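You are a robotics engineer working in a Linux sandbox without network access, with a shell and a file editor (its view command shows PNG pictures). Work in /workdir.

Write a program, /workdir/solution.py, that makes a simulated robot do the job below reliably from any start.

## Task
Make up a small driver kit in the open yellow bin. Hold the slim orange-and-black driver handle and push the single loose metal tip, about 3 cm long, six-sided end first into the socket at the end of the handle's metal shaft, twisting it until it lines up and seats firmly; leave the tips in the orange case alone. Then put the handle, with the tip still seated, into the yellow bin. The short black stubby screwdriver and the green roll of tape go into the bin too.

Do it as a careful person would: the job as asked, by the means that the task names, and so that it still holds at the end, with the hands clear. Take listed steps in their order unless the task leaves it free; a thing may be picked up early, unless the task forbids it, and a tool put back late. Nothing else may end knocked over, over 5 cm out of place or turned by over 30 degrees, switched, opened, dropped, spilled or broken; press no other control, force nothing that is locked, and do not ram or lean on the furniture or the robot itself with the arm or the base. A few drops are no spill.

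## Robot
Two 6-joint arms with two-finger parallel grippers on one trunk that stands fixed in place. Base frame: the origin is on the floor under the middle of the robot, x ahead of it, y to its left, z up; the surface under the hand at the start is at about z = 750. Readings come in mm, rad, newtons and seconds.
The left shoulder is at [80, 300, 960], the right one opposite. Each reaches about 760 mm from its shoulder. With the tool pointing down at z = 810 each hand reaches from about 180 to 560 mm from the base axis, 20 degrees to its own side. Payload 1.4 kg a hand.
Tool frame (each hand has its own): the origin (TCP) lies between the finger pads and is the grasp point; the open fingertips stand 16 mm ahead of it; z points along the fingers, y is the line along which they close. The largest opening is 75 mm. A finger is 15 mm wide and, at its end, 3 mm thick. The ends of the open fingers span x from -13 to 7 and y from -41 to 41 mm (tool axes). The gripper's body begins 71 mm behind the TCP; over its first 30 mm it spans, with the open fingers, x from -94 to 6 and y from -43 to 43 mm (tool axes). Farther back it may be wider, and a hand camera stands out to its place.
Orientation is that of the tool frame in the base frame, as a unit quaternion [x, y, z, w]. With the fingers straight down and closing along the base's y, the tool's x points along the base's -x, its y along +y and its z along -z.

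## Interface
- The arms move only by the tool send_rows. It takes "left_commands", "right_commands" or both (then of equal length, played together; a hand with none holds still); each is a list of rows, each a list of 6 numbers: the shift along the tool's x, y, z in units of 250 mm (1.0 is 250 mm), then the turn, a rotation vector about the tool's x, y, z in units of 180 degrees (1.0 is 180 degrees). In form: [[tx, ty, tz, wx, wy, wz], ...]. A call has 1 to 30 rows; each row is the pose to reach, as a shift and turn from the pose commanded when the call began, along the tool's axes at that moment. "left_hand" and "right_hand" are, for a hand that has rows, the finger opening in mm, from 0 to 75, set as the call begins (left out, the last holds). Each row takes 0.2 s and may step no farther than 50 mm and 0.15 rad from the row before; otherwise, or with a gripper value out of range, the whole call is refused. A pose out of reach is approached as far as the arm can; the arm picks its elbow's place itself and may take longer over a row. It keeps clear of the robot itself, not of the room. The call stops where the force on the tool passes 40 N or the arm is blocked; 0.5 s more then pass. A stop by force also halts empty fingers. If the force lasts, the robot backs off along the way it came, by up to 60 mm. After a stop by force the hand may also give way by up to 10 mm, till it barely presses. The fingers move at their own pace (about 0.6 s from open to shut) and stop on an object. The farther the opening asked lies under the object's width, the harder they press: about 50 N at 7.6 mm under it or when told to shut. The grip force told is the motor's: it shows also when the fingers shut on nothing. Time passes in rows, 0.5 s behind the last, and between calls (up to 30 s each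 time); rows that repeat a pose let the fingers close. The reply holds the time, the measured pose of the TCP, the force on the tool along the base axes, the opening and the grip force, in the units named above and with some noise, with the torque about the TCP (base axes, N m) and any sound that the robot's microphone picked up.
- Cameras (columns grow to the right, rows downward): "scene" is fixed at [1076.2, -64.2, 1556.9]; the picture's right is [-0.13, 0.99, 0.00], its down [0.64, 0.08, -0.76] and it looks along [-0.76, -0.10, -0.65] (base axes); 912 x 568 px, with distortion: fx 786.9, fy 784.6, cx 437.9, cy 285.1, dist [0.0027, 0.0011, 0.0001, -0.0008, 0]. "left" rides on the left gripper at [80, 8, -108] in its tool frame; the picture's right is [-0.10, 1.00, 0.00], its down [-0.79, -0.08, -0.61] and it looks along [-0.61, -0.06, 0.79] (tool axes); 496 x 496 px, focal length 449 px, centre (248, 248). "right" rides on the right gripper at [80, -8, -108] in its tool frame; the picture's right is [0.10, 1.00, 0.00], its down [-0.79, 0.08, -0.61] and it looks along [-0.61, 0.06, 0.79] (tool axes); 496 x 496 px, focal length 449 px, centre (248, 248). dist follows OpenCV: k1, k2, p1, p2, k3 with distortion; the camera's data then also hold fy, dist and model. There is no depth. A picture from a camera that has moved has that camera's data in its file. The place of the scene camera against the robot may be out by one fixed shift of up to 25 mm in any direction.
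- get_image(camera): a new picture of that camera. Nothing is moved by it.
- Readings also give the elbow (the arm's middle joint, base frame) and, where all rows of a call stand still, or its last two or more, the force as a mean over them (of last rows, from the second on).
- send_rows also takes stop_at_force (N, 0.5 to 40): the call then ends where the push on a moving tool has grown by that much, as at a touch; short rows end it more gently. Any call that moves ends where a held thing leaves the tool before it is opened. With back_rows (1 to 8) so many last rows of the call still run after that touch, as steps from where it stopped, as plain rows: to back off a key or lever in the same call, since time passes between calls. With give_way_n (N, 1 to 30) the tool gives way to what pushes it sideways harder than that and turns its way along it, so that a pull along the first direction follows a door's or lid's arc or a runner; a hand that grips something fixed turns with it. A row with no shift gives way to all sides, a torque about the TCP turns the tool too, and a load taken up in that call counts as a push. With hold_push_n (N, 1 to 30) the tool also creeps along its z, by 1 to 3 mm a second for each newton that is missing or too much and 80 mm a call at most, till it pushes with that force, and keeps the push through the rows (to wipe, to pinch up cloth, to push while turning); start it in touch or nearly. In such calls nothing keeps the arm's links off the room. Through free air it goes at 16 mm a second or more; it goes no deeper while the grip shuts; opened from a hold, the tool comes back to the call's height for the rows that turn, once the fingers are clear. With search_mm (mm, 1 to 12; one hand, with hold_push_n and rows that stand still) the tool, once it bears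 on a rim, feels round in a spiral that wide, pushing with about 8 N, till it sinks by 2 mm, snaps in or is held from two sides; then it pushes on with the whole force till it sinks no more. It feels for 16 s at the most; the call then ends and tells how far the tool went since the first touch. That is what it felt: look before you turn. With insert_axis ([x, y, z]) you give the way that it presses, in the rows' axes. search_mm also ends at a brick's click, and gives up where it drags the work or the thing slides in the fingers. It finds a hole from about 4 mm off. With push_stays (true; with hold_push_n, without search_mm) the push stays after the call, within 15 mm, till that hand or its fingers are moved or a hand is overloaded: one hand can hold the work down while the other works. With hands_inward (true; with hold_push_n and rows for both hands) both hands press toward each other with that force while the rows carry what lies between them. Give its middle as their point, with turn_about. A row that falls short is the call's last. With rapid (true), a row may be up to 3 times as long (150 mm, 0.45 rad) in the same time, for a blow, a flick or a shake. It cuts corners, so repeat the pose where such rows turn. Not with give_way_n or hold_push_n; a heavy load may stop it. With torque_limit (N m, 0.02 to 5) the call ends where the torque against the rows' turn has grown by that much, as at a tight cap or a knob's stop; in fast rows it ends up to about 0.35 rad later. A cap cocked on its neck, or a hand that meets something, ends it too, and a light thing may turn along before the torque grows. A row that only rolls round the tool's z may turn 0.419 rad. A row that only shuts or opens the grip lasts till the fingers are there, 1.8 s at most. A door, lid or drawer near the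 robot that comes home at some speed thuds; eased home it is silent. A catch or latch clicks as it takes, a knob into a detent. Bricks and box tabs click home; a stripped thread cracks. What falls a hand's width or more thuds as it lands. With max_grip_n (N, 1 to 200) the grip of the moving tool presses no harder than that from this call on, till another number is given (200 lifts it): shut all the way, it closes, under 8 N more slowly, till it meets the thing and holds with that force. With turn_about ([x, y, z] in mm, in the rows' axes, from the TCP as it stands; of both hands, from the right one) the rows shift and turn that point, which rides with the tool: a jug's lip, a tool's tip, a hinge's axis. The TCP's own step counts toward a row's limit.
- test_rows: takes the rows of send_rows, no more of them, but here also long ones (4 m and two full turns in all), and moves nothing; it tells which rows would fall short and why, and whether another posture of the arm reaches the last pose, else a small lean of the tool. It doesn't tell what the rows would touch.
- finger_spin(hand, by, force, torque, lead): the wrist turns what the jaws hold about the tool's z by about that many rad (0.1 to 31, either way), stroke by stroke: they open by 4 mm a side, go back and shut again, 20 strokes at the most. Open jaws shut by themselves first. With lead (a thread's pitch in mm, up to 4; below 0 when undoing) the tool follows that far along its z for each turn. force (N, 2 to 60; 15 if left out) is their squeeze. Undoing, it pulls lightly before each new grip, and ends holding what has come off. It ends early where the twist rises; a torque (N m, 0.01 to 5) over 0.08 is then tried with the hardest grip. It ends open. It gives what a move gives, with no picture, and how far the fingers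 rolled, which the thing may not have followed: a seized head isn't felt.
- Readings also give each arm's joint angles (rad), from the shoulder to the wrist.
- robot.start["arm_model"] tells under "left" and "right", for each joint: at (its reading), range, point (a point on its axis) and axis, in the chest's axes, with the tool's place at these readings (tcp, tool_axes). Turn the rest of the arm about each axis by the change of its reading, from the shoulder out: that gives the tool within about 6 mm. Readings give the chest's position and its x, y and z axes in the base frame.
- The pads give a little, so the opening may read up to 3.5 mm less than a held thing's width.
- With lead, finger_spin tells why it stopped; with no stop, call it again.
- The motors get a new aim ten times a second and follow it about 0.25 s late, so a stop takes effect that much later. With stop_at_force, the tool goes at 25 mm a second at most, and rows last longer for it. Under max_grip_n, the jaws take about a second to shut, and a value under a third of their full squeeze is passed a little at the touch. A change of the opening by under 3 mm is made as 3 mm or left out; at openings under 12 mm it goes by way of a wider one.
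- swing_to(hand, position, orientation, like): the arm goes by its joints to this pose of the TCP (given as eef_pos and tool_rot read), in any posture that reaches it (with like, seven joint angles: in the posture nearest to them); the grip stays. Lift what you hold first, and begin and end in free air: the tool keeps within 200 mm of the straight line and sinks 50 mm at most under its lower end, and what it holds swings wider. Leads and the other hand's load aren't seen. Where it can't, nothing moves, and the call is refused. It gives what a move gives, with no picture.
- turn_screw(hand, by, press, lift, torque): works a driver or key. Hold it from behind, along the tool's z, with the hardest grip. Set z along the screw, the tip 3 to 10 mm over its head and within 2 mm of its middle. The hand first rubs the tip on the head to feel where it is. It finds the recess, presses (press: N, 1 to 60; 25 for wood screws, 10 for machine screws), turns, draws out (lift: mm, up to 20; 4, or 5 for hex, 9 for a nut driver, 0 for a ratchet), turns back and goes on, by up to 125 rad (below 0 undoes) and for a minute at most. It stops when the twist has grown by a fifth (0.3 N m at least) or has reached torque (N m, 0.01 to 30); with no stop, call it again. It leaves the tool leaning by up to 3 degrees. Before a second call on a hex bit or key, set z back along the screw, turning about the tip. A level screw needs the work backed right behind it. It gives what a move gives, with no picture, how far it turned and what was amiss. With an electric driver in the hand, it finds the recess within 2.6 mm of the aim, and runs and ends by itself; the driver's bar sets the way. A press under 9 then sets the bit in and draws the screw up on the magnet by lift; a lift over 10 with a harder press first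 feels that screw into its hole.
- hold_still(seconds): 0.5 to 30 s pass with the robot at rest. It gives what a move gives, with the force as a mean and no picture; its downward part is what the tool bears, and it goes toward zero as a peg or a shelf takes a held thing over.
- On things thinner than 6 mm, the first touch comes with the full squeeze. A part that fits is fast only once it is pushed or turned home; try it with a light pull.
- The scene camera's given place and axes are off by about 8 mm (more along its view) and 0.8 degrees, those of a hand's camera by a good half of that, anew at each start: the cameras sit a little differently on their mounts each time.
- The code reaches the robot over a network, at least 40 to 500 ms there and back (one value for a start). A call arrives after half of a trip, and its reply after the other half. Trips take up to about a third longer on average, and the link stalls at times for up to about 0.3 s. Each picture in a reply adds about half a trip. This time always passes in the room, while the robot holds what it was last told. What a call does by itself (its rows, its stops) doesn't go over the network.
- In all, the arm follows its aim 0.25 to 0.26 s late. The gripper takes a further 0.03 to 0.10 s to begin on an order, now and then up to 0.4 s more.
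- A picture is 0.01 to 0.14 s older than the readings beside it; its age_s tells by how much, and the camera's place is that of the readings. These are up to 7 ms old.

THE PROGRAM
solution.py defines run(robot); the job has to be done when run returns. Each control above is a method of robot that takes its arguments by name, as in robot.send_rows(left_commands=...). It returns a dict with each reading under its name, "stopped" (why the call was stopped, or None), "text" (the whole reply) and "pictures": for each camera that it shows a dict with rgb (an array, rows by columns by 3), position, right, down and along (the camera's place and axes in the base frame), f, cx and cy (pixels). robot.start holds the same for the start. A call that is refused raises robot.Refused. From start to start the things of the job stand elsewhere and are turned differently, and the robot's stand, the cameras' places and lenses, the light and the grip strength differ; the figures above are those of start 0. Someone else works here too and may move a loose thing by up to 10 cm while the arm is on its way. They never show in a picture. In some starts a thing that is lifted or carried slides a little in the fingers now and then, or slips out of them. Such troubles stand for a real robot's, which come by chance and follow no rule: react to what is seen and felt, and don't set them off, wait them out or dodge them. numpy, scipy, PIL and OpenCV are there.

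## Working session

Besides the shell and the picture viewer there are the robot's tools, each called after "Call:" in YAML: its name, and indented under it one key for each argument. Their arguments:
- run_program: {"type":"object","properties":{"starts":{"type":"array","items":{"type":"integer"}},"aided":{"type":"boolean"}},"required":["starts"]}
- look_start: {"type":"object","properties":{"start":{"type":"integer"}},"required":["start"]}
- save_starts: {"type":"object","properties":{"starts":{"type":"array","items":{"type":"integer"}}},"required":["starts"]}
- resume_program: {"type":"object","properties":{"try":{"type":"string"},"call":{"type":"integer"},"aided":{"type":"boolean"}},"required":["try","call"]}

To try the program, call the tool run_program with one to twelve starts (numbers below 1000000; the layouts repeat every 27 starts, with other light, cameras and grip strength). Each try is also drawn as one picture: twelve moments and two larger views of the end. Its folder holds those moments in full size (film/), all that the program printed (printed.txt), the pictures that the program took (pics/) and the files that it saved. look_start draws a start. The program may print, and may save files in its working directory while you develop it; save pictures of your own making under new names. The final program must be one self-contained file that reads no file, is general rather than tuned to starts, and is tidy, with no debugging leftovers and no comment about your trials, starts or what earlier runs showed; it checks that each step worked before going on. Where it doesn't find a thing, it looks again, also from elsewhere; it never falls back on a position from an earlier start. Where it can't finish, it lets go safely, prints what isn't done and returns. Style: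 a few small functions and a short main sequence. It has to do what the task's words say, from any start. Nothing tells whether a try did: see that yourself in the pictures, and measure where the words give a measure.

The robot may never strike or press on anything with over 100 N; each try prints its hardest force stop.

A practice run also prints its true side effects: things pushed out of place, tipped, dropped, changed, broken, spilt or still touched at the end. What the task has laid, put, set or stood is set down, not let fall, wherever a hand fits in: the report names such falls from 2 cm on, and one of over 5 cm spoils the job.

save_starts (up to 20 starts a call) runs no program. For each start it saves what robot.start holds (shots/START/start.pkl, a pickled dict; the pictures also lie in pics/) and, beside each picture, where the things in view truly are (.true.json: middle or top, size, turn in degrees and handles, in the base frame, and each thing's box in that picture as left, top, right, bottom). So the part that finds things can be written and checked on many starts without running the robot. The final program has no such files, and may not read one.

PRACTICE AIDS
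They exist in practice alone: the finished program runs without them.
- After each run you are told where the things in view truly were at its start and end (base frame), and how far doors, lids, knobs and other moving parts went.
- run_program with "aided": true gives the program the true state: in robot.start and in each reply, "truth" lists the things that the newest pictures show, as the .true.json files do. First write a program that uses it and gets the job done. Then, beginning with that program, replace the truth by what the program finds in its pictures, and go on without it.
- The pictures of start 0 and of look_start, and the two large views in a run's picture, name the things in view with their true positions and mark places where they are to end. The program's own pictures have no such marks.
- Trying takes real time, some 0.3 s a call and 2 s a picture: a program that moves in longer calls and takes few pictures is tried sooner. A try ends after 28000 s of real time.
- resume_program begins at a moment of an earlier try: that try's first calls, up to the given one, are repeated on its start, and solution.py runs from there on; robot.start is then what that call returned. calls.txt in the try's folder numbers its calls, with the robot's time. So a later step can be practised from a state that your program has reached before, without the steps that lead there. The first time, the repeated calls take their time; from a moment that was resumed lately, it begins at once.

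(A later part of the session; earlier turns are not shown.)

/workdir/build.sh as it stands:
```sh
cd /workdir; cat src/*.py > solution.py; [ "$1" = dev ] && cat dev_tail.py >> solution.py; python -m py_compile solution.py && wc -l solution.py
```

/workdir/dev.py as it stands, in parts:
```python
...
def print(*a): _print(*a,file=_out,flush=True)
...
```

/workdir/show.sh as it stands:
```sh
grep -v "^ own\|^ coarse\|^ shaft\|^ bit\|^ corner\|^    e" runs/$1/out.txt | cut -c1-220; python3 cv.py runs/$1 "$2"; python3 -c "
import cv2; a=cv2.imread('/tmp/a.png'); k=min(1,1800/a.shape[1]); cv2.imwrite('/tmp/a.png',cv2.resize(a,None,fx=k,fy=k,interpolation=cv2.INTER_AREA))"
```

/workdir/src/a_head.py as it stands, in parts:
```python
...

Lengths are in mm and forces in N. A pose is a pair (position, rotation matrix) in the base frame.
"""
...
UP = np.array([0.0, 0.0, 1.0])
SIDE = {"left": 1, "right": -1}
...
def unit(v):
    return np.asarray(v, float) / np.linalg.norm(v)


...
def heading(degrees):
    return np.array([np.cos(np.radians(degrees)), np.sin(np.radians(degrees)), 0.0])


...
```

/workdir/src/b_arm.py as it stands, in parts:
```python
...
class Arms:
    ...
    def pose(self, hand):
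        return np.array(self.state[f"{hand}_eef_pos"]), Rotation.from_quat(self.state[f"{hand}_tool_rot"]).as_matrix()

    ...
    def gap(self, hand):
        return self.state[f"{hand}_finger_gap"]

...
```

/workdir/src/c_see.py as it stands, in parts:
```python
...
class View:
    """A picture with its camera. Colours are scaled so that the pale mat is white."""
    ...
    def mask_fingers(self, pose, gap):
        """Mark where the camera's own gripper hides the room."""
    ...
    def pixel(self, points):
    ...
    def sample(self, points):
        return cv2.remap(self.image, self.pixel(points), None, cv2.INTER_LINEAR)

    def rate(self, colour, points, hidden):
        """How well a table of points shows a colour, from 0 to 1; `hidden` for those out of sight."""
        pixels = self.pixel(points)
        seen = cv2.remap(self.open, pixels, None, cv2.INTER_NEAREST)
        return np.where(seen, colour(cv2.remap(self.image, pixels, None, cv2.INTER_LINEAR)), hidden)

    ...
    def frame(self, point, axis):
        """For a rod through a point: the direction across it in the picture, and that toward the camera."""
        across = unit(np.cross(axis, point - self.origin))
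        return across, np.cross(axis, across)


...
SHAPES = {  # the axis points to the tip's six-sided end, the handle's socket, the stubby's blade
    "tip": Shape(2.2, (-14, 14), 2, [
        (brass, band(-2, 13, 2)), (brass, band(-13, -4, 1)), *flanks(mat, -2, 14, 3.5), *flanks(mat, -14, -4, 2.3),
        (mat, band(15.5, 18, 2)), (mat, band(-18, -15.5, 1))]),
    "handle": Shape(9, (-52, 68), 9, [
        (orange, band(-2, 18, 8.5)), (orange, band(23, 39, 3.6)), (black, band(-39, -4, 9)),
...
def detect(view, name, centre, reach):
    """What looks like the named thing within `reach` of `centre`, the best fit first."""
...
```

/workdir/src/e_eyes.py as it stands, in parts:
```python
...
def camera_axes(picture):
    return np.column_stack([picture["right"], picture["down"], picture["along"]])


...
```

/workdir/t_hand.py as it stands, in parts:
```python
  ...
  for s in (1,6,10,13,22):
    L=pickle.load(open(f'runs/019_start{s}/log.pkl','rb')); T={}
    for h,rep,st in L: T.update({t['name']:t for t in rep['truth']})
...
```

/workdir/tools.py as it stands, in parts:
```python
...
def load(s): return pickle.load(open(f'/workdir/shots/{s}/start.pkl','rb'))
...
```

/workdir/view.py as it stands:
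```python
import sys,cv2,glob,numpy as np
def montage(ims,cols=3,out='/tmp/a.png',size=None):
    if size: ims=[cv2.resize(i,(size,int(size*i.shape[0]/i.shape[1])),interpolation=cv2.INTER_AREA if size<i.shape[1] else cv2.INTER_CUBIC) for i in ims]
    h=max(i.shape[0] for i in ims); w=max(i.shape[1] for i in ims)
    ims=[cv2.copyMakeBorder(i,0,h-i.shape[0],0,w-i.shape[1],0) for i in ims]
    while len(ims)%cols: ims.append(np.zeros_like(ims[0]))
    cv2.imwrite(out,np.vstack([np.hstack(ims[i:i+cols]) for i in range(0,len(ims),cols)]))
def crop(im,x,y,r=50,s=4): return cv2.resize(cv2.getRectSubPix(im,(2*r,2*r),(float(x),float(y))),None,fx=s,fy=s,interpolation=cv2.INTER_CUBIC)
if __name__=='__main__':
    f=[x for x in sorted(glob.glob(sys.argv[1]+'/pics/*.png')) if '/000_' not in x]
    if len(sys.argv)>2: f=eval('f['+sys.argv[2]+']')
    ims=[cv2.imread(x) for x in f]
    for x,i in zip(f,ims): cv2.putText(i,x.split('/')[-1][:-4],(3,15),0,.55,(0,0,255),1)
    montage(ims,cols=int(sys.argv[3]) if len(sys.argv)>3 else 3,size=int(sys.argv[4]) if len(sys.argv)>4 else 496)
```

```bash
cd /workdir; wc -l src/*; cat > lv.py <<'E'
import sys,glob,pickle,re; sys.path.insert(0,'/workdir')
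from view import *
for f in sorted(glob.glob('/workdir/src/*.py')): exec(open(f).read())
np.set_printoptions(precision=1,suppress=True,linewidth=200)
def loadrun(run):
    d=glob.glob(f'/workdir/runs/{run}*')[0]; L=pickle.load(open(d+'/log.pkl','rb')); e=open(d+'/out.txt').read().split('END')[-1]
    v=[np.array([float(x) for x in m.split(',')]) for m in re.findall(r'\[([^\]]*)\]',e)]; return L,{'left':v[0],'right':v[1]}
def mount(h):
    s=SIDE[h]; a=unit([-.6095,-.06*s,.7905]); r=unit(np.cross(a,[0,0,1.])); r=r*np.sign(r[1]); return np.c_[r,np.cross(a,r),a]
def pose(st,h): return np.array(st[h+'_eef_pos']),Rotation.from_quat(st[h+'_tool_rot']).as_matrix()
def mkview(e,place):
    n,h,pic,st,tr=e
    if h=='scene': return View(pic,np.array(pic['position']),camera_axes(pic))
    p,R=pose(st,h); v=View(pic,p+R@place[h],R@mount(h)); v.mask_fingers((p,R),st[h+'_finger_gap']); return v
if __name__=='__main__':
    L,place=loadrun(sys.argv[1]); a,b=int(sys.argv[2]),int(sys.argv[3]); ims=[]; mode=sys.argv[4] if len(sys.argv)>4 else ''
    for e in L:
        if a<=e[0]<=b:
            im=np.ascontiguousarray(e[2]['rgb'][...,::-1])
            if 'm' in mode: im[cv2.Canny((mkview(e,place).open*255).astype(np.uint8),50,100)>0]=(255,255,0)
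            if 'z' in mode: im=crop(im,245,130,110,2)
            cv2.putText(im,f'{e[0]} {e[1]}',(3,18),0,.6,(0,0,255),2); ims.append(im)
    c=min(len(ims),5 if len(ims)>8 else 4); montage(ims,c,size=min(496,1600//c))
E
python lv.py 021 14 24 m
```

```text
   61 src/a_head.py
  158 src/b_arm.py
  199 src/c_see.py
   62 src/d_bin.py
   62 src/e_eyes.py
  291 src/f_grip.py
  260 src/g_mate.py
   47 src/h_main.py
 1140 total
```

View /tmp/a.png

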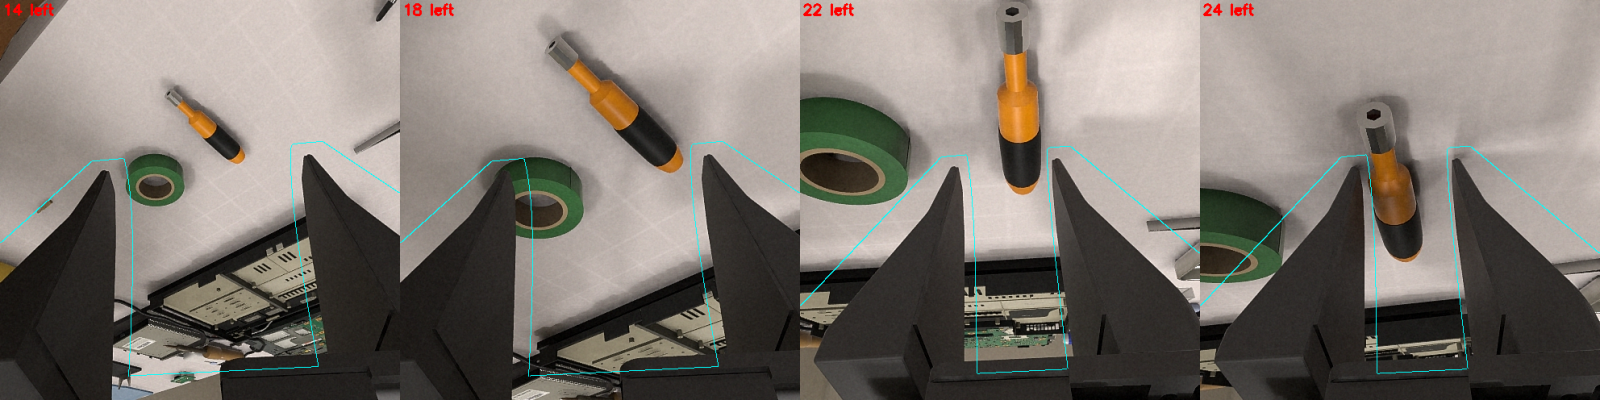

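```bash
cd /workdir; cat > dbg.py <<'E'
from lv import *
def explain(v,t,im=None):
    ax=UP if t.name=='tape' else heading(t.yaw); F=np.array([ax,*v.frame(t.centre,ax)]); o=[]
    for k,(c,m) in enumerate(SHAPES[t.name].marks):
        P=(t.centre+m@F)[None]; r=v.rate(c,P,.5)[0]; o.append(f'{r.mean():.2f}')
        if im is not None:
            for u,x in zip(v.pixel(P)[0],r): cv2.circle(im,(int(u[0]*2+.5),int(u[1]*2+.5)),1,(0,int(255*x),int(255-255*x)),-1)
    print(t.name,t.centre,round(t.yaw),round(t.score,2),*o,'col',np.median(v.sample((t.centre+SHAPES[t.name].marks[0][1]@F)[None])[0],0).round(2).tolist())
if __name__=='__main__':
    L,place=loadrun(sys.argv[1]); name=sys.argv[2]; ims=[]
    for e in L:
        if e[0] in eval(sys.argv[3]):
            v=mkview(e,place); p=pose(e[3],e[1])[0] if e[1]!='scene' else np.array([400,0,750.])
            if p[2]<775 and e[1]!='scene': v.origin[2]-=p[2]-765
            im=cv2.resize(np.ascontiguousarray(e[2]['rgb'][...,::-1]),None,fx=2,fy=2,interpolation=cv2.INTER_CUBIC)
            ts=detect(v,name,p,60 if p[2]<815 else 250)
            if ts: explain(v,ts[0],im); u=v.pixel(ts[0].centre)*2
            else: u=(496,300)
            ims.append(crop(im,u[0],u[1],200,1))
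    montage(ims,min(4,len(ims)))
E
python dbg.py 021 handle '(14,18,22,24)'
```

```text
handle [459.3   0.9 759. ] 181 0.64 0.96 0.87 0.87 0.69 1.00 1.00 0.80 1.00 col [0.9200000166893005, 0.6299999952316284, 0.20999999344348907]
handle [465.1   1.6 759. ] 180 0.73 0.98 0.88 0.87 0.77 1.00 1.00 0.90 1.00 col [0.8899999856948853, 0.550000011920929, 0.18000000715255737]
handle [465.4   2.1 759. ] 179 0.51 0.89 0.75 0.87 0.45 1.00 1.00 0.94 1.00 col [1.0099999904632568, 0.6600000262260437, 0.3100000023841858]
handle [458.9   3.1 759. ] 179 0.17 0.59 0.44 0.76 0.20 1.00 0.97 1.00 0.62 col [0.5699999928474426, 0.4000000059604645, 0.2199999988079071]
```

View /tmp/a.png

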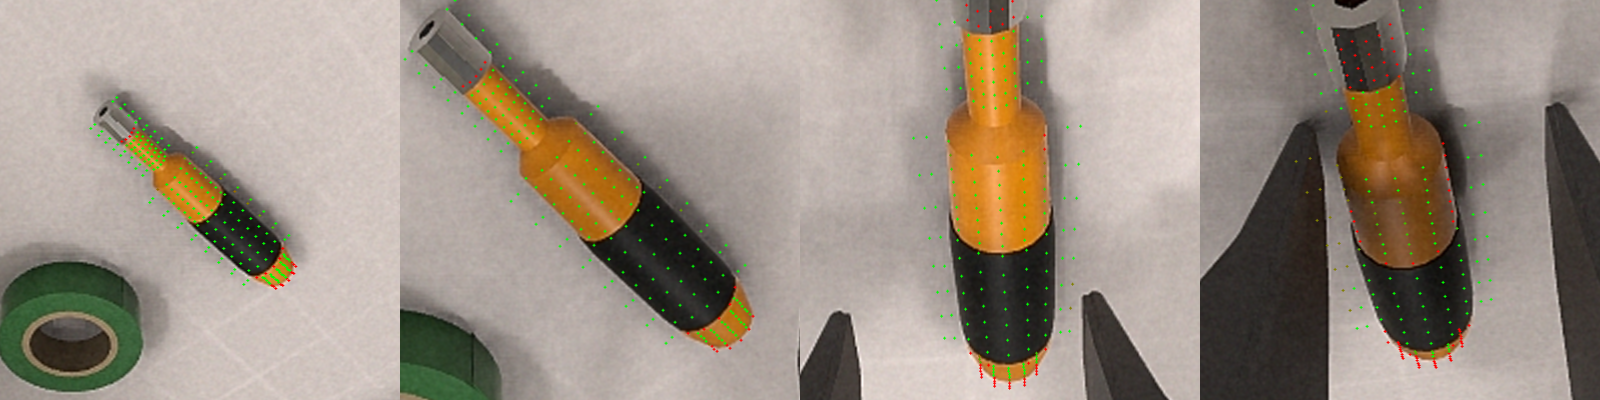

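```bash
cd /workdir; ls; wc -l src/*; cat build.sh; cat src/a_head.py src/b_arm.py
```

```text
__pycache__
build.sh
cv.py
dbg.py
dev.py
dev_tail.py
exp.py
exp_ins.py
exp_pick.py
fine.py
fine2.py
kin.py
lv.py
pics
runs
shots
show.sh
soft.py
solution.py
src
start0
t_hand.py
t_scene.py
tools.py
view.py
vis.py
   61 src/a_head.py
  158 src/b_arm.py
  199 src/c_see.py
   62 src/d_bin.py
   62 src/e_eyes.py
  291 src/f_grip.py
  260 src/g_mate.py
   47 src/h_main.py
 1140 total
cd /workdir; cat src/*.py > solution.py; [ "$1" = dev ] && cat dev_tail.py >> solution.py; python -m py_compile solution.py && wc -l solution.py
"""Seat the loose tip in the driver handle, then put handle, stubby driver and tape into the bin.

Lengths are in mm and forces in N. A pose is a pair (position, rotation matrix) in the base frame.
"""
import re
from dataclasses import dataclass, replace
from itertools import product

import cv2
import numpy as np
from scipy import ndimage, optimize
from scipy.spatial.transform import Rotation

TABLE = 750.0
UP = np.array([0.0, 0.0, 1.0])
SIDE = {"left": 1, "right": -1}
OTHER = {"left": "right", "right": "left"}


class Failed(Exception):
    """A step did not work out."""


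def unit(v):
    return np.asarray(v, float) / np.linalg.norm(v)


def ramp(v, zero, one):
    return np.clip((v - zero) / (one - zero), 0, 1)


def heading(degrees):
    return np.array([np.cos(np.radians(degrees)), np.sin(np.radians(degrees)), 0.0])


def bearing(v):
    return np.degrees(np.arctan2(v[1], v[0]))


def rx(a):
    return np.array([[1, 0, 0], [0, np.cos(a), -np.sin(a)], [0, np.sin(a), np.cos(a)]])


def ry(a):
    return np.array([[np.cos(a), 0, np.sin(a)], [0, 1, 0], [-np.sin(a), 0, np.cos(a)]])


def rz(a):
    return np.array([[np.cos(a), -np.sin(a), 0], [np.sin(a), np.cos(a), 0], [0, 0, 1]])


def turned(degrees):
    """Rotation matrix of a rotation vector in degrees."""
    return Rotation.from_rotvec(np.radians(degrees)).as_matrix()


def down(yaw, pitch=0, roll=0):
    """Fingers down, tool x heading `yaw`; then rolled about that heading and pitched about tool y."""
    return rz(np.radians(yaw)) @ rx(np.pi + np.radians(roll)) @ ry(np.radians(pitch))


# ---------------------------------------------------------------- the arms

UPPER_ARM, FOREARM, FOREARM_BEND, WRIST = 264.0, 252.2, 0.240, 74.2
TCP_OFFSET = np.array([43.95, 0, 166.08])
LOWEST = np.array([-2.58, -1.536, FOREARM_BEND + 0.15, -1.536, -1.536, -2.059])
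HIGHEST = np.array([2.58, 2.059, 3.054, 1.536, 1.536, 2.059])
STIFFNESS = np.array([80, 80, 80, 10, 10, 10]) * 1000.0  # N mm per rad
STICTION = np.array([0.004, 0.014, 0.005, 0.007, 0.008, 0.008])  # rad


def base(hand):
    return np.array([60, 300 * SIDE[hand], 960.0])


def chain(hand, q):
    """A point on each joint's axis, these axes, and the tool's orientation."""
    turret = rz(q[0])
    shoulder = base(hand) + 20 * turret[:, 0]
    elbow = shoulder + UPPER_ARM * (turret @ ry(q[1]))[:, 2]
    knuckle = elbow + FOREARM * (turret @ ry(q[1] + q[2] - FOREARM_BEND))[:, 2]
    link = turret @ ry(q[1] + q[2] + q[3])
    wrist, R = knuckle + WRIST * link[:, 2], link @ rx(q[4]) @ rz(q[5])
    return [base(hand), shoulder, elbow, knuckle, wrist, wrist], [UP, *3 * [turret[:, 1]], link[:, 0], R[:, 2]], R


def forward(hand, q):
    points, _, R = chain(hand, q)
    return points[-1] + R @ TCP_OFFSET, R


def inverse(hand, pose):
    wrist = pose[0] - pose[1] @ TCP_OFFSET - base(hand)
    turret = np.arctan2(wrist[1], wrist[0])
    M = rz(-turret) @ pose[1]
    pitch = np.arctan2(M[0, 2], M[2, 2]) % (2 * np.pi)
    r, z = np.hypot(*wrist[:2]) - 20 - WRIST * np.sin(pitch), wrist[2] - WRIST * np.cos(pitch)
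    bend = np.arccos(np.clip((r * r + z * z - UPPER_ARM ** 2 - FOREARM ** 2) / (2 * UPPER_ARM * FOREARM), -1, 1))
    shoulder = np.arctan2(r, z) - np.arctan2(FOREARM * np.sin(bend), UPPER_ARM + FOREARM * np.cos(bend))
    elbow = bend + FOREARM_BEND
    return np.array([turret, shoulder, elbow, pitch - shoulder - elbow, -np.arcsin(M[1, 2]), np.arctan2(M[1, 0], M[1, 1])])


def slack(hand, pose):
    """How far the joints stay from their limits at a pose, in rad; below zero out of reach."""
    q = inverse(hand, pose)
    return min((q - LOWEST).min(), (HIGHEST - q).min())


def lean(hand, q, point, force):
    """How far the soft joints must be sent past q to press with a force at a point."""
    points, axes, _ = chain(hand, q)
    return np.cross(axes, point - np.array(points)) @ force / STIFFNESS


def raised(pose, height):
    return pose[0] + height * UP, pose[1]


def leaned_out(hand, pose, degrees):
    """The pose with the fingers swung away from the arm's base."""
    return pose[0], turned(unit(np.cross(pose[0] - base(hand), UP)) * degrees) @ pose[1]


def column(hand, pose, top):
    """Poses straight up from a pose to a height, leaning out where the arm could not reach otherwise."""
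    poses, degrees = [pose], 0
    for z in np.linspace(pose[0][2], top, int(np.ceil(max(top - pose[0][2], 0) / 30)) + 1)[1:]:
        upright = np.append(pose[0][:2], z), pose[1]
        while degrees < 60 and slack(hand, leaned_out(hand, upright, degrees)) < 0.08:
            degrees += 2
        poses.append(leaned_out(hand, upright, degrees))
    return poses


def waypoints(hand, stations):
    """Joint positions from the first station through the others, close enough together to be rows."""
    path = []
    for a, b in zip(stations, stations[1:]):
        (p, R), (p1, R1) = forward(hand, a), forward(hand, b)
        turn = Rotation.from_matrix(R.T @ R1).magnitude()
        rows = max(np.linalg.norm(p1 - p) / 35, turn / 0.11, abs(b - a).max() / 0.09, abs(b - a)[:3].max() / 0.065)
        path += list(np.linspace(a, b, int(rows) + 2)[1:])
    return path


class Arms:
    """Moves the arms by their joints, and learns by how much these trail their commands."""

    def __init__(self, robot):
        self.robot, self.state, self.sounds = robot, robot.start, []
        self.command = {hand: self.joints(hand) for hand in SIDE}
        self.trail = {hand: np.zeros(6) for hand in SIDE}

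    def pose(self, hand):
        return np.array(self.state[f"{hand}_eef_pos"]), Rotation.from_quat(self.state[f"{hand}_tool_rot"]).as_matrix()

    def joints(self, hand):
        return inverse(hand, self.pose(hand))

    def aim(self, hand):
        return self.command[hand] - self.trail[hand]

    def gap(self, hand):
        return self.state[f"{hand}_finger_gap"]

    def rows(self, hand, path):
        p0, R0 = forward(hand, self.command[hand])
        poses = [forward(hand, q + self.trail[hand]) for q in path]
        rows = [np.r_[(p - p0) @ R0 / 250, Rotation.from_matrix(R0.T @ R).as_rotvec() / np.pi] for p, R in poses]
        return {f"{hand}_commands": np.array(rows).tolist()}

    def allows(self, hand, stations):
        """Whether the arm can pass these joint positions without meeting the robot itself."""
        path = waypoints(hand, [self.aim(hand), *stations])
        path = path[::-(len(path) // 30 + 1)][::-1]
        return "fall short" not in self.robot.test_rows(**self.rows(hand, path))["text"]

    def send(self, paths, **options):
        """Play one call's rows; raises Failed where the call is cut short."""
        for hand, path in paths.items():
            options.update(self.rows(hand, path))
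        try:
            self.state = self.robot.send_rows(**options)
        except self.robot.Refused as refusal:
            raise Failed(f"a move was refused: {refusal}")
        self.sounds += re.findall("snap|pop", str(self.state.get("heard")))
        stop = self.state["stopped"] or ("out of reach" in self.state["text"] and "out of reach")
        for hand, path in paths.items():
            self.command[hand] = self.joints(hand) if stop else path[-1] + self.trail[hand]
        if stop:
            raise Failed(f"a move was cut short: {stop}")

    def follow(self, hand, stations, gap=None):
        path = waypoints(hand, [self.aim(hand), *stations])
        for start in range(0, len(path), 20):
            self.send({hand: path[start:start + 20]}, **({} if gap is None else {f"{hand}_hand": gap}))

    def learn(self, hand, wanted, gain=1.0):
        self.trail[hand] += gain * (wanted - self.joints(hand))

    def move(self, hand, stations, gap=None):
        """Move through free air."""
        self.follow(hand, stations, gap)
        self.learn(hand, stations[-1], 0.7)

    def ease(self, hand, goal, away, gap=None):
        """Come to `goal` from the side of `away`, every joint far enough to take up its friction."""
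        back = np.where(away - goal < -0.002, -1, 1) * np.maximum(abs(away - goal), 3 * STICTION)
        self.follow(hand, [goal + k * back for k in (1, 1, 0.8, 0.6, 0.4, 0.2, 0)], gap)

    def touch(self, hand, pose):
        """Press the fingertips lightly on what lies under them."""
        q = inverse(hand, pose)
        self.ease(hand, q + lean(hand, q, pose[0], -4 * UP), inverse(hand, raised(pose, 10)))

    def set_gap(self, hand, gap):
        self.follow(hand, 4 * [self.aim(hand)], gap)
```

```bash
cd /workdir; cat src/c_see.py src/d_bin.py src/e_eyes.py
```

```text
# ---------------------------------------------------------------- pictures

class View:
    """A picture with its camera. Colours are scaled so that the pale mat is white."""

    def __init__(self, picture, origin, axes):
        self.origin, self.axes = origin, axes
        self.focal = np.array([picture["f"], picture.get("fy", picture["f"])])
        self.centre = np.array([picture["cx"], picture["cy"]]) - 0.5
        self.dist = picture.get("dist", np.zeros(5))
        rgb = picture["rgb"].astype(np.float32)
        top = rgb.max(2)
        pale = rgb.min(2) > 0.68 * top
        pale &= top >= np.percentile(top[pale], 70)
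        self.image = rgb / np.median(rgb[pale], 0)
        self.open = np.ones(top.shape, np.float32)

    def mask_fingers(self, pose, gap):
        """Mark where the camera's own gripper hides the room."""
        p, R = pose
        rows, columns = np.indices(self.open.shape)
        flat = (np.stack([columns, rows], -1) - self.centre) / self.focal
        eye, ray = (self.origin - p) @ R, np.dstack([flat, self.open]) @ self.axes.T @ R
        step = (eye[0] - 9) / np.maximum(-ray[..., 0], 1e-3)
        y, z = eye[1] + ray[..., 1] * step, eye[2] + ray[..., 2] * step
        y_far = abs(eye[1] + ray[..., 1] * step * (1.2 + (16 - z) / 100))
        beside = abs(y) > gap / 2 + 8 + (16 - z) / 2.5
        self.open *= (z > 19) | ((z > -66) & ((y_far < gap / 2) | beside))

    def pixel(self, points):
        u = ((points - self.origin) @ self.axes).astype(np.float32)
        x, y = np.moveaxis(np.clip(u[..., :2] / np.maximum(u[..., 2:], 1), -1.3, 1.3), -1, 0)
        k1, k2, p1, p2, k3 = self.dist
        r = x * x + y * y
        bent = [x * k + 2 * p1 * x * y + p2 * (r + 2 * x * x), y * k + 2 * p2 * x * y + p1 * (r + 2 * y * y)]
        return (np.stack(bent, -1) * self.focal + self.centre).astype(np.float32)

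    def sample(self, points):
        return cv2.remap(self.image, self.pixel(points), None, cv2.INTER_LINEAR)

    def rate(self, colour, points, hidden):
        """How well a table of points shows a colour, from 0 to 1; `hidden` for those out of sight."""
        pixels = self.pixel(points)
        seen = cv2.remap(self.open, pixels, None, cv2.INTER_NEAREST)
        return np.where(seen, colour(cv2.remap(self.image, pixels, None, cv2.INTER_LINEAR)), hidden)

    def strip(self, start, along, across, s, t):
        return self.sample(start + s[:, None, None] * along + t[None, :, None] * across)

    def frame(self, point, axis):
        """For a rod through a point: the direction across it in the picture, and that toward the camera."""
        across = unit(np.cross(axis, point - self.origin))
        return across, np.cross(axis, across)


def light(c):
    return (c[..., 0] + c[..., 1] + c[..., 2]) / 3


def warmth(c):
    return (c[..., 0] - c[..., 2]) / (c[..., 0] + c[..., 2] + 0.1)


def hue(c):
    return (c[..., 1] - c[..., 2]) / np.maximum(c[..., 0] - c[..., 2], 0.02)


def orange(c):
    return ramp(warmth(c), 0.25, 0.45) * ramp(hue(c), 0.75, 0.65) * ramp(c[..., 0], 0.35, 0.5)


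def yellow(c):
    return ramp(warmth(c), 0.1, 0.22) * ramp(hue(c), 0.6, 0.7)


def brass(c):
    return ramp(warmth(c), 0.02, 0.12) * ramp(warmth(c), 0.6, 0.45) * ramp(hue(c), 0.35, 0.55)


def green(c):
    return ramp((c[..., 1] - np.maximum(c[..., 0], c[..., 2])) / (c[..., 1] + 0.05), 0.08, 0.22)


def black(c):
    return ramp(light(c), 0.55, 0.38) * ramp(abs(c[..., 0] - c[..., 1]), 0.07, 0.035)


def dark(c):
    return ramp(light(c), 0.9, 0.5)


def mat(c):
    return ramp(light(c), 0.3, 0.5) * ramp(abs(warmth(c)), 0.16, 0.06) * (1 - green(c))


def other_than(colour):
    return lambda c: 1 - colour(c)


# ---------------------------------------------------------------- finding things on the table

def band(start, end, radius):
    """Points on the near side of a cylinder, as (along, across, toward the camera)."""
    return np.array([(s, radius * t, radius * np.sqrt(1 - t * t))
                     for s in np.linspace(start, end, 8) for t in (-0.85, -0.45, 0, 0.45, 0.85)])


def flanks(colour, start, end, offset):
    """The ground on either side of a rod."""
    return [(colour, np.array([(s, side * (offset + k), 0) for s in np.linspace(start, end, 8) for k in (0, 2)]))
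            for side in (-1, 1)]


def ring(height, radii, start=0, end=360):
    return np.array([(height, *(r * heading(a))[:2]) for r in radii for a in np.arange(start, end, 15)])


@dataclass
class Shape:
    """A turned body: its radius, its ends along its axis, the height of its middle over the table, and
    the colours that groups of points show. The first colour is the one that catches the eye."""
    radius: float
    ends: tuple
    height: float
    marks: list


SHAPES = {  # the axis points to the tip's six-sided end, the handle's socket, the stubby's blade
    "tip": Shape(2.2, (-14, 14), 2, [
        (brass, band(-2, 13, 2)), (brass, band(-13, -4, 1)), *flanks(mat, -2, 14, 3.5), *flanks(mat, -14, -4, 2.3),
        (mat, band(15.5, 18, 2)), (mat, band(-18, -15.5, 1))]),
    "handle": Shape(9, (-52, 68), 9, [
        (orange, band(-2, 18, 8.5)), (orange, band(23, 39, 3.6)), (black, band(-39, -4, 9)),
        (orange, band(-50, -42, 7)), *flanks(other_than(orange), 24, 50, 5), *flanks(mat, -40, 15, 11)]),
    "stubby": Shape(17.5, (-20, 70), 17, [
        (black, band(-17, 17, 17)), (black, band(20, 30, 12)), (dark, band(57, 68, 2)),
        *flanks(other_than(black), -15, 15, 20), *flanks(other_than(black), 40, 70, 5),
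        (other_than(black), band(-31, -24, 10) * [1, 1, 0])]),
    "tape": Shape(31, (0, 0), 9.5, [
        (green, ring(9.5, (23, 26, 30))), (other_than(green), ring(9.5, (12, 19.5))),
        (other_than(green), np.r_[ring(9.5, (33,), 180), ring(-9.5, (33,), 0, 180)])]),
}


@dataclass
class Thing:
    name: str
    centre: np.ndarray
    yaw: float
    score: float = 0.0


def grid(reach, step):
    """Level offsets up to `reach` either way, as a table."""
    steps = np.arange(-int(reach / step), int(reach / step) + 1) * step
    return np.stack(np.meshgrid(steps, steps, [0], indexing="ij"), -1)[:, :, 0]


def match(view, name, centre, step, yaws):
    """The best fit of a thing's shape within four steps of `centre`."""
    axes = [UP if name == "tape" else heading(yaw) for yaw in yaws]
    frames = np.array([[axis, *view.frame(centre, axis)] for axis in axes])
    centres = centre + grid(4 * step, step).reshape(-1, 3)
    score = 1.0
    for colour, marks in SHAPES[name].marks:
        points = (centres[:, None, None] + marks @ frames).reshape(-1, len(marks), 3)
        score = score * np.sqrt(0.02 + 0.98 * view.rate(colour, points, 0.5).mean(1))
    best = score >= 0.995 * score.max()
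    place, turn = np.divmod(np.flatnonzero(best)[best.sum() // 2], len(yaws))
    return Thing(name, centres[place], yaws[turn], score.max())


def refine(view, thing):
    for step, turn in ((1.0, 3), (0.4, 1)):
        yaws = thing.yaw + turn * np.arange(-3, 4)
        yaws = {"tape": [0], "tip": [*yaws, *yaws + 180]}.get(thing.name, yaws)
        thing = match(view, thing.name, thing.centre, step, yaws)
    return thing


def detect(view, name, centre, reach):
    """What looks like the named thing within `reach` of `centre`, the best fit first."""
    shape = SHAPES[name]
    step = min(3.0, shape.radius / 2.2)
    points = np.array([centre[0], centre[1], TABLE + shape.height]) + grid(reach, step)
    blob = cv2.GaussianBlur(view.rate(shape.marks[0][0], points, 0), (0, 0), shape.radius / step)
    peaks = (blob == ndimage.maximum_filter(blob, int(30 / step))) & (blob > 0.02)
    blob *= cv2.GaussianBlur(view.rate(mat, points, 0.8), (0, 0), min(3 * shape.radius, 40) / step) ** 3
    yaws = [0] if name == "tape" else np.arange(0, 360, 10)
    found = [match(view, name, point, step * (1 + (name == "tip")), yaws)
             for point in points[peaks][np.argsort(-blob[peaks])[:6]]]
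    found = sorted(found, key=lambda thing: -thing.score)[:2]
    return sorted((refine(view, thing) for thing in found), key=lambda thing: -thing.score)


FLOOR = np.array([330, 50, TABLE]) + grid(600, 10)


# ---------------------------------------------------------------- the bin

BIN_LENGTH, BIN_WIDTH, BIN_HEIGHT, BIN_FRONT = 235, 150, 125, 65


@dataclass
class Bin:
    """The middle of the bin's floor, and the heading of its length toward the low front wall."""
    centre: np.ndarray
    yaw: float

    def point(self, along, across, height):
        """A point by its distance from the back wall, from the centre line and from the floor."""
        return self.centre + rz(np.radians(self.yaw)) @ [along - BIN_LENGTH / 2, across, height]

    def distance(self, points):
        half = np.array([BIN_LENGTH, BIN_WIDTH, BIN_HEIGHT]) / 2
        local = (points - self.centre) @ rz(np.radians(self.yaw)) - UP * half
        return np.linalg.norm(np.maximum(abs(local) - half, 0), axis=-1)

    def covers(self, point):
        return self.distance(np.append(point[:2], TABLE + 50)) == 0

    def faces(self):
        corners = np.array([(0, -1), (0, 1), (1, 1), (1, -1)]) * [BIN_LENGTH, BIN_WIDTH / 2]
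        tops = (BIN_HEIGHT, BIN_HEIGHT, BIN_FRONT, BIN_HEIGHT)
        faces = [[(*a, 0), (*b, 0), (*b, top), (*a, top)] for a, b, top in zip(corners, np.roll(corners, -1, 0), tops)]
        return np.array([[self.point(*corner) for corner in face] for face in [*faces, np.c_[corners, [0] * 4]]])


def fit_bin(view, guess, hand=None):
    """The bin near a guess whose outline best matches the yellow in a view, and how well it does.
    From a hand at a given place the view's height and tilt are fitted too."""
    colour = yellow(view.image)
    gain = colour - (0.3 + 0.7 * mat(view.image)) * (1 - colour) * view.open

    def outline(x):
        faces = Bin(guess.centre + [x[0], x[1], 0], guess.yaw + x[2] / 2).faces()
        if hand is not None:
            faces = hand + (faces + x[3] * UP - hand) @ turned(heading(guess.yaw + 90) * x[4] / 5)
        mask = np.zeros(gain.shape, np.uint8)
        for pixels in view.pixel(faces):
            cv2.fillConvexPoly(mask, (pixels * 16).astype(np.int32), 1, shift=4)
        return mask > 0

    x = np.zeros(3 if hand is None else 5)
    for step in (30, 15, 8):
        simplex = x + step * np.r_[np.eye(len(x)), [[-0.3] * len(x)]]
        x = optimize.minimize(lambda x: -gain[outline(x)].sum() / gain.size, x, method="Nelder-Mead",
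                              options={"initial_simplex": simplex, "xatol": 0.5, "fatol": 1e-4}).x
    match = gain[outline(x)].sum() / max(colour.sum(), 0.3 * outline(x).sum(), 1)
    return Bin(guess.centre + [x[0], x[1], 0], guess.yaw + x[2] / 2), match


def spot_bin(view):
    """A rough place of the bin, and how well it matches the view."""
    blob = cv2.GaussianBlur(view.rate(yellow, FLOOR + 65 * UP, 0), (0, 0), 5)
    centre = FLOOR.reshape(-1, 3)[blob.argmax()] + 3 * UP
    fits = [fit_bin(view, Bin(centre, bearing(centre) + turn)) for turn in (-45, 0, 45)]
    return max(fits, key=lambda fit: fit[1])


# ---------------------------------------------------------------- the cameras

def camera_axes(picture):
    return np.column_stack([picture["right"], picture["down"], picture["along"]])


def fingertips(gray):
    """The pixels of the two open fingertips, which stand dark before a brighter ground."""
    gray, found = cv2.GaussianBlur(gray, (0, 0), 0.8), []
    for left, top in ((50, 120), (296, 120)):
        window = gray[top:top + 170, left:left + 150]
        level = (np.percentile(window[-25:], 15) + np.median(window[:60])) / 2
        labels, _ = ndimage.label(window <= level)
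        rows, columns = np.nonzero(labels == 1 + np.bincount(labels[-1], minlength=2)[1:].argmax())
        first = rows.min(initial=170)
        found.append([left + np.median(np.append(columns[rows <= first + 3], 75)), top + first - 0.5])
    return np.array(found)


class Eyes:
    """Takes views. Learns from the fingertips where each hand camera sits, and keeps a map of the bare mat."""

    def __init__(self, robot, arms):
        self.robot, self.arms = robot, arms
        self.given, self.place, self.axes, self.brightest = {}, {}, {}, {}
        for hand in SIDE:
            picture, (p, R) = robot.start["pictures"][hand], arms.pose(hand)
            self.given[hand] = self.place[hand] = (picture["position"] - p) @ R
            self.axes[hand] = R.T @ camera_axes(picture)
            self.brightest[hand] = picture["rgb"].mean(2)
        self.bare = np.zeros(FLOOR.shape[:2])

    def calibrate(self, hand, picture):
        self.brightest[hand] = np.maximum(self.brightest[hand], picture["rgb"].mean(2))
        flat = (fingertips(self.brightest[hand]) + 0.5 - [picture["cx"], picture["cy"]]) / picture["f"]
        rays = np.c_[flat, [1, 1]] @ self.axes[hand].T
        rays /= rays[:, 2:]
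        place = [6, 0, 16] - rays.mean(0) * 78 / (rays[1, 1] - rays[0, 1])
        if np.linalg.norm(place - self.given[hand]) < 16 and abs(rays[0, 0] - rays[1, 0]) < 0.03:
            self.place[hand] = place

    def view(self, camera):
        picture = self.robot.get_image(camera=camera)["pictures"][camera]
        if camera == "scene":
            return View(picture, np.array(picture["position"]), camera_axes(picture))
        if self.arms.gap(camera) > 73:
            self.calibrate(camera, picture)
        p, R = self.arms.pose(camera)
        view = View(picture, p + R @ self.place[camera], R @ self.axes[camera])
        view.mask_fingers((p, R), self.arms.gap(camera))
        return view

    def chart(self, view, centre, reach):
        near = np.linalg.norm((FLOOR - centre)[..., :2], axis=-1) < reach
        self.bare = np.where(near, view.rate(mat, FLOOR, self.bare), self.bare)

    def room(self, points):
        """How far points lie from anything but bare mat."""
        free = ndimage.distance_transform_edt(np.pad(self.bare[1:-1, 1:-1] > 0.5, 1)) * 10
        return ndimage.map_coordinates(free, (points - FLOOR[0, 0]).T[:2] / 10, order=1)
```

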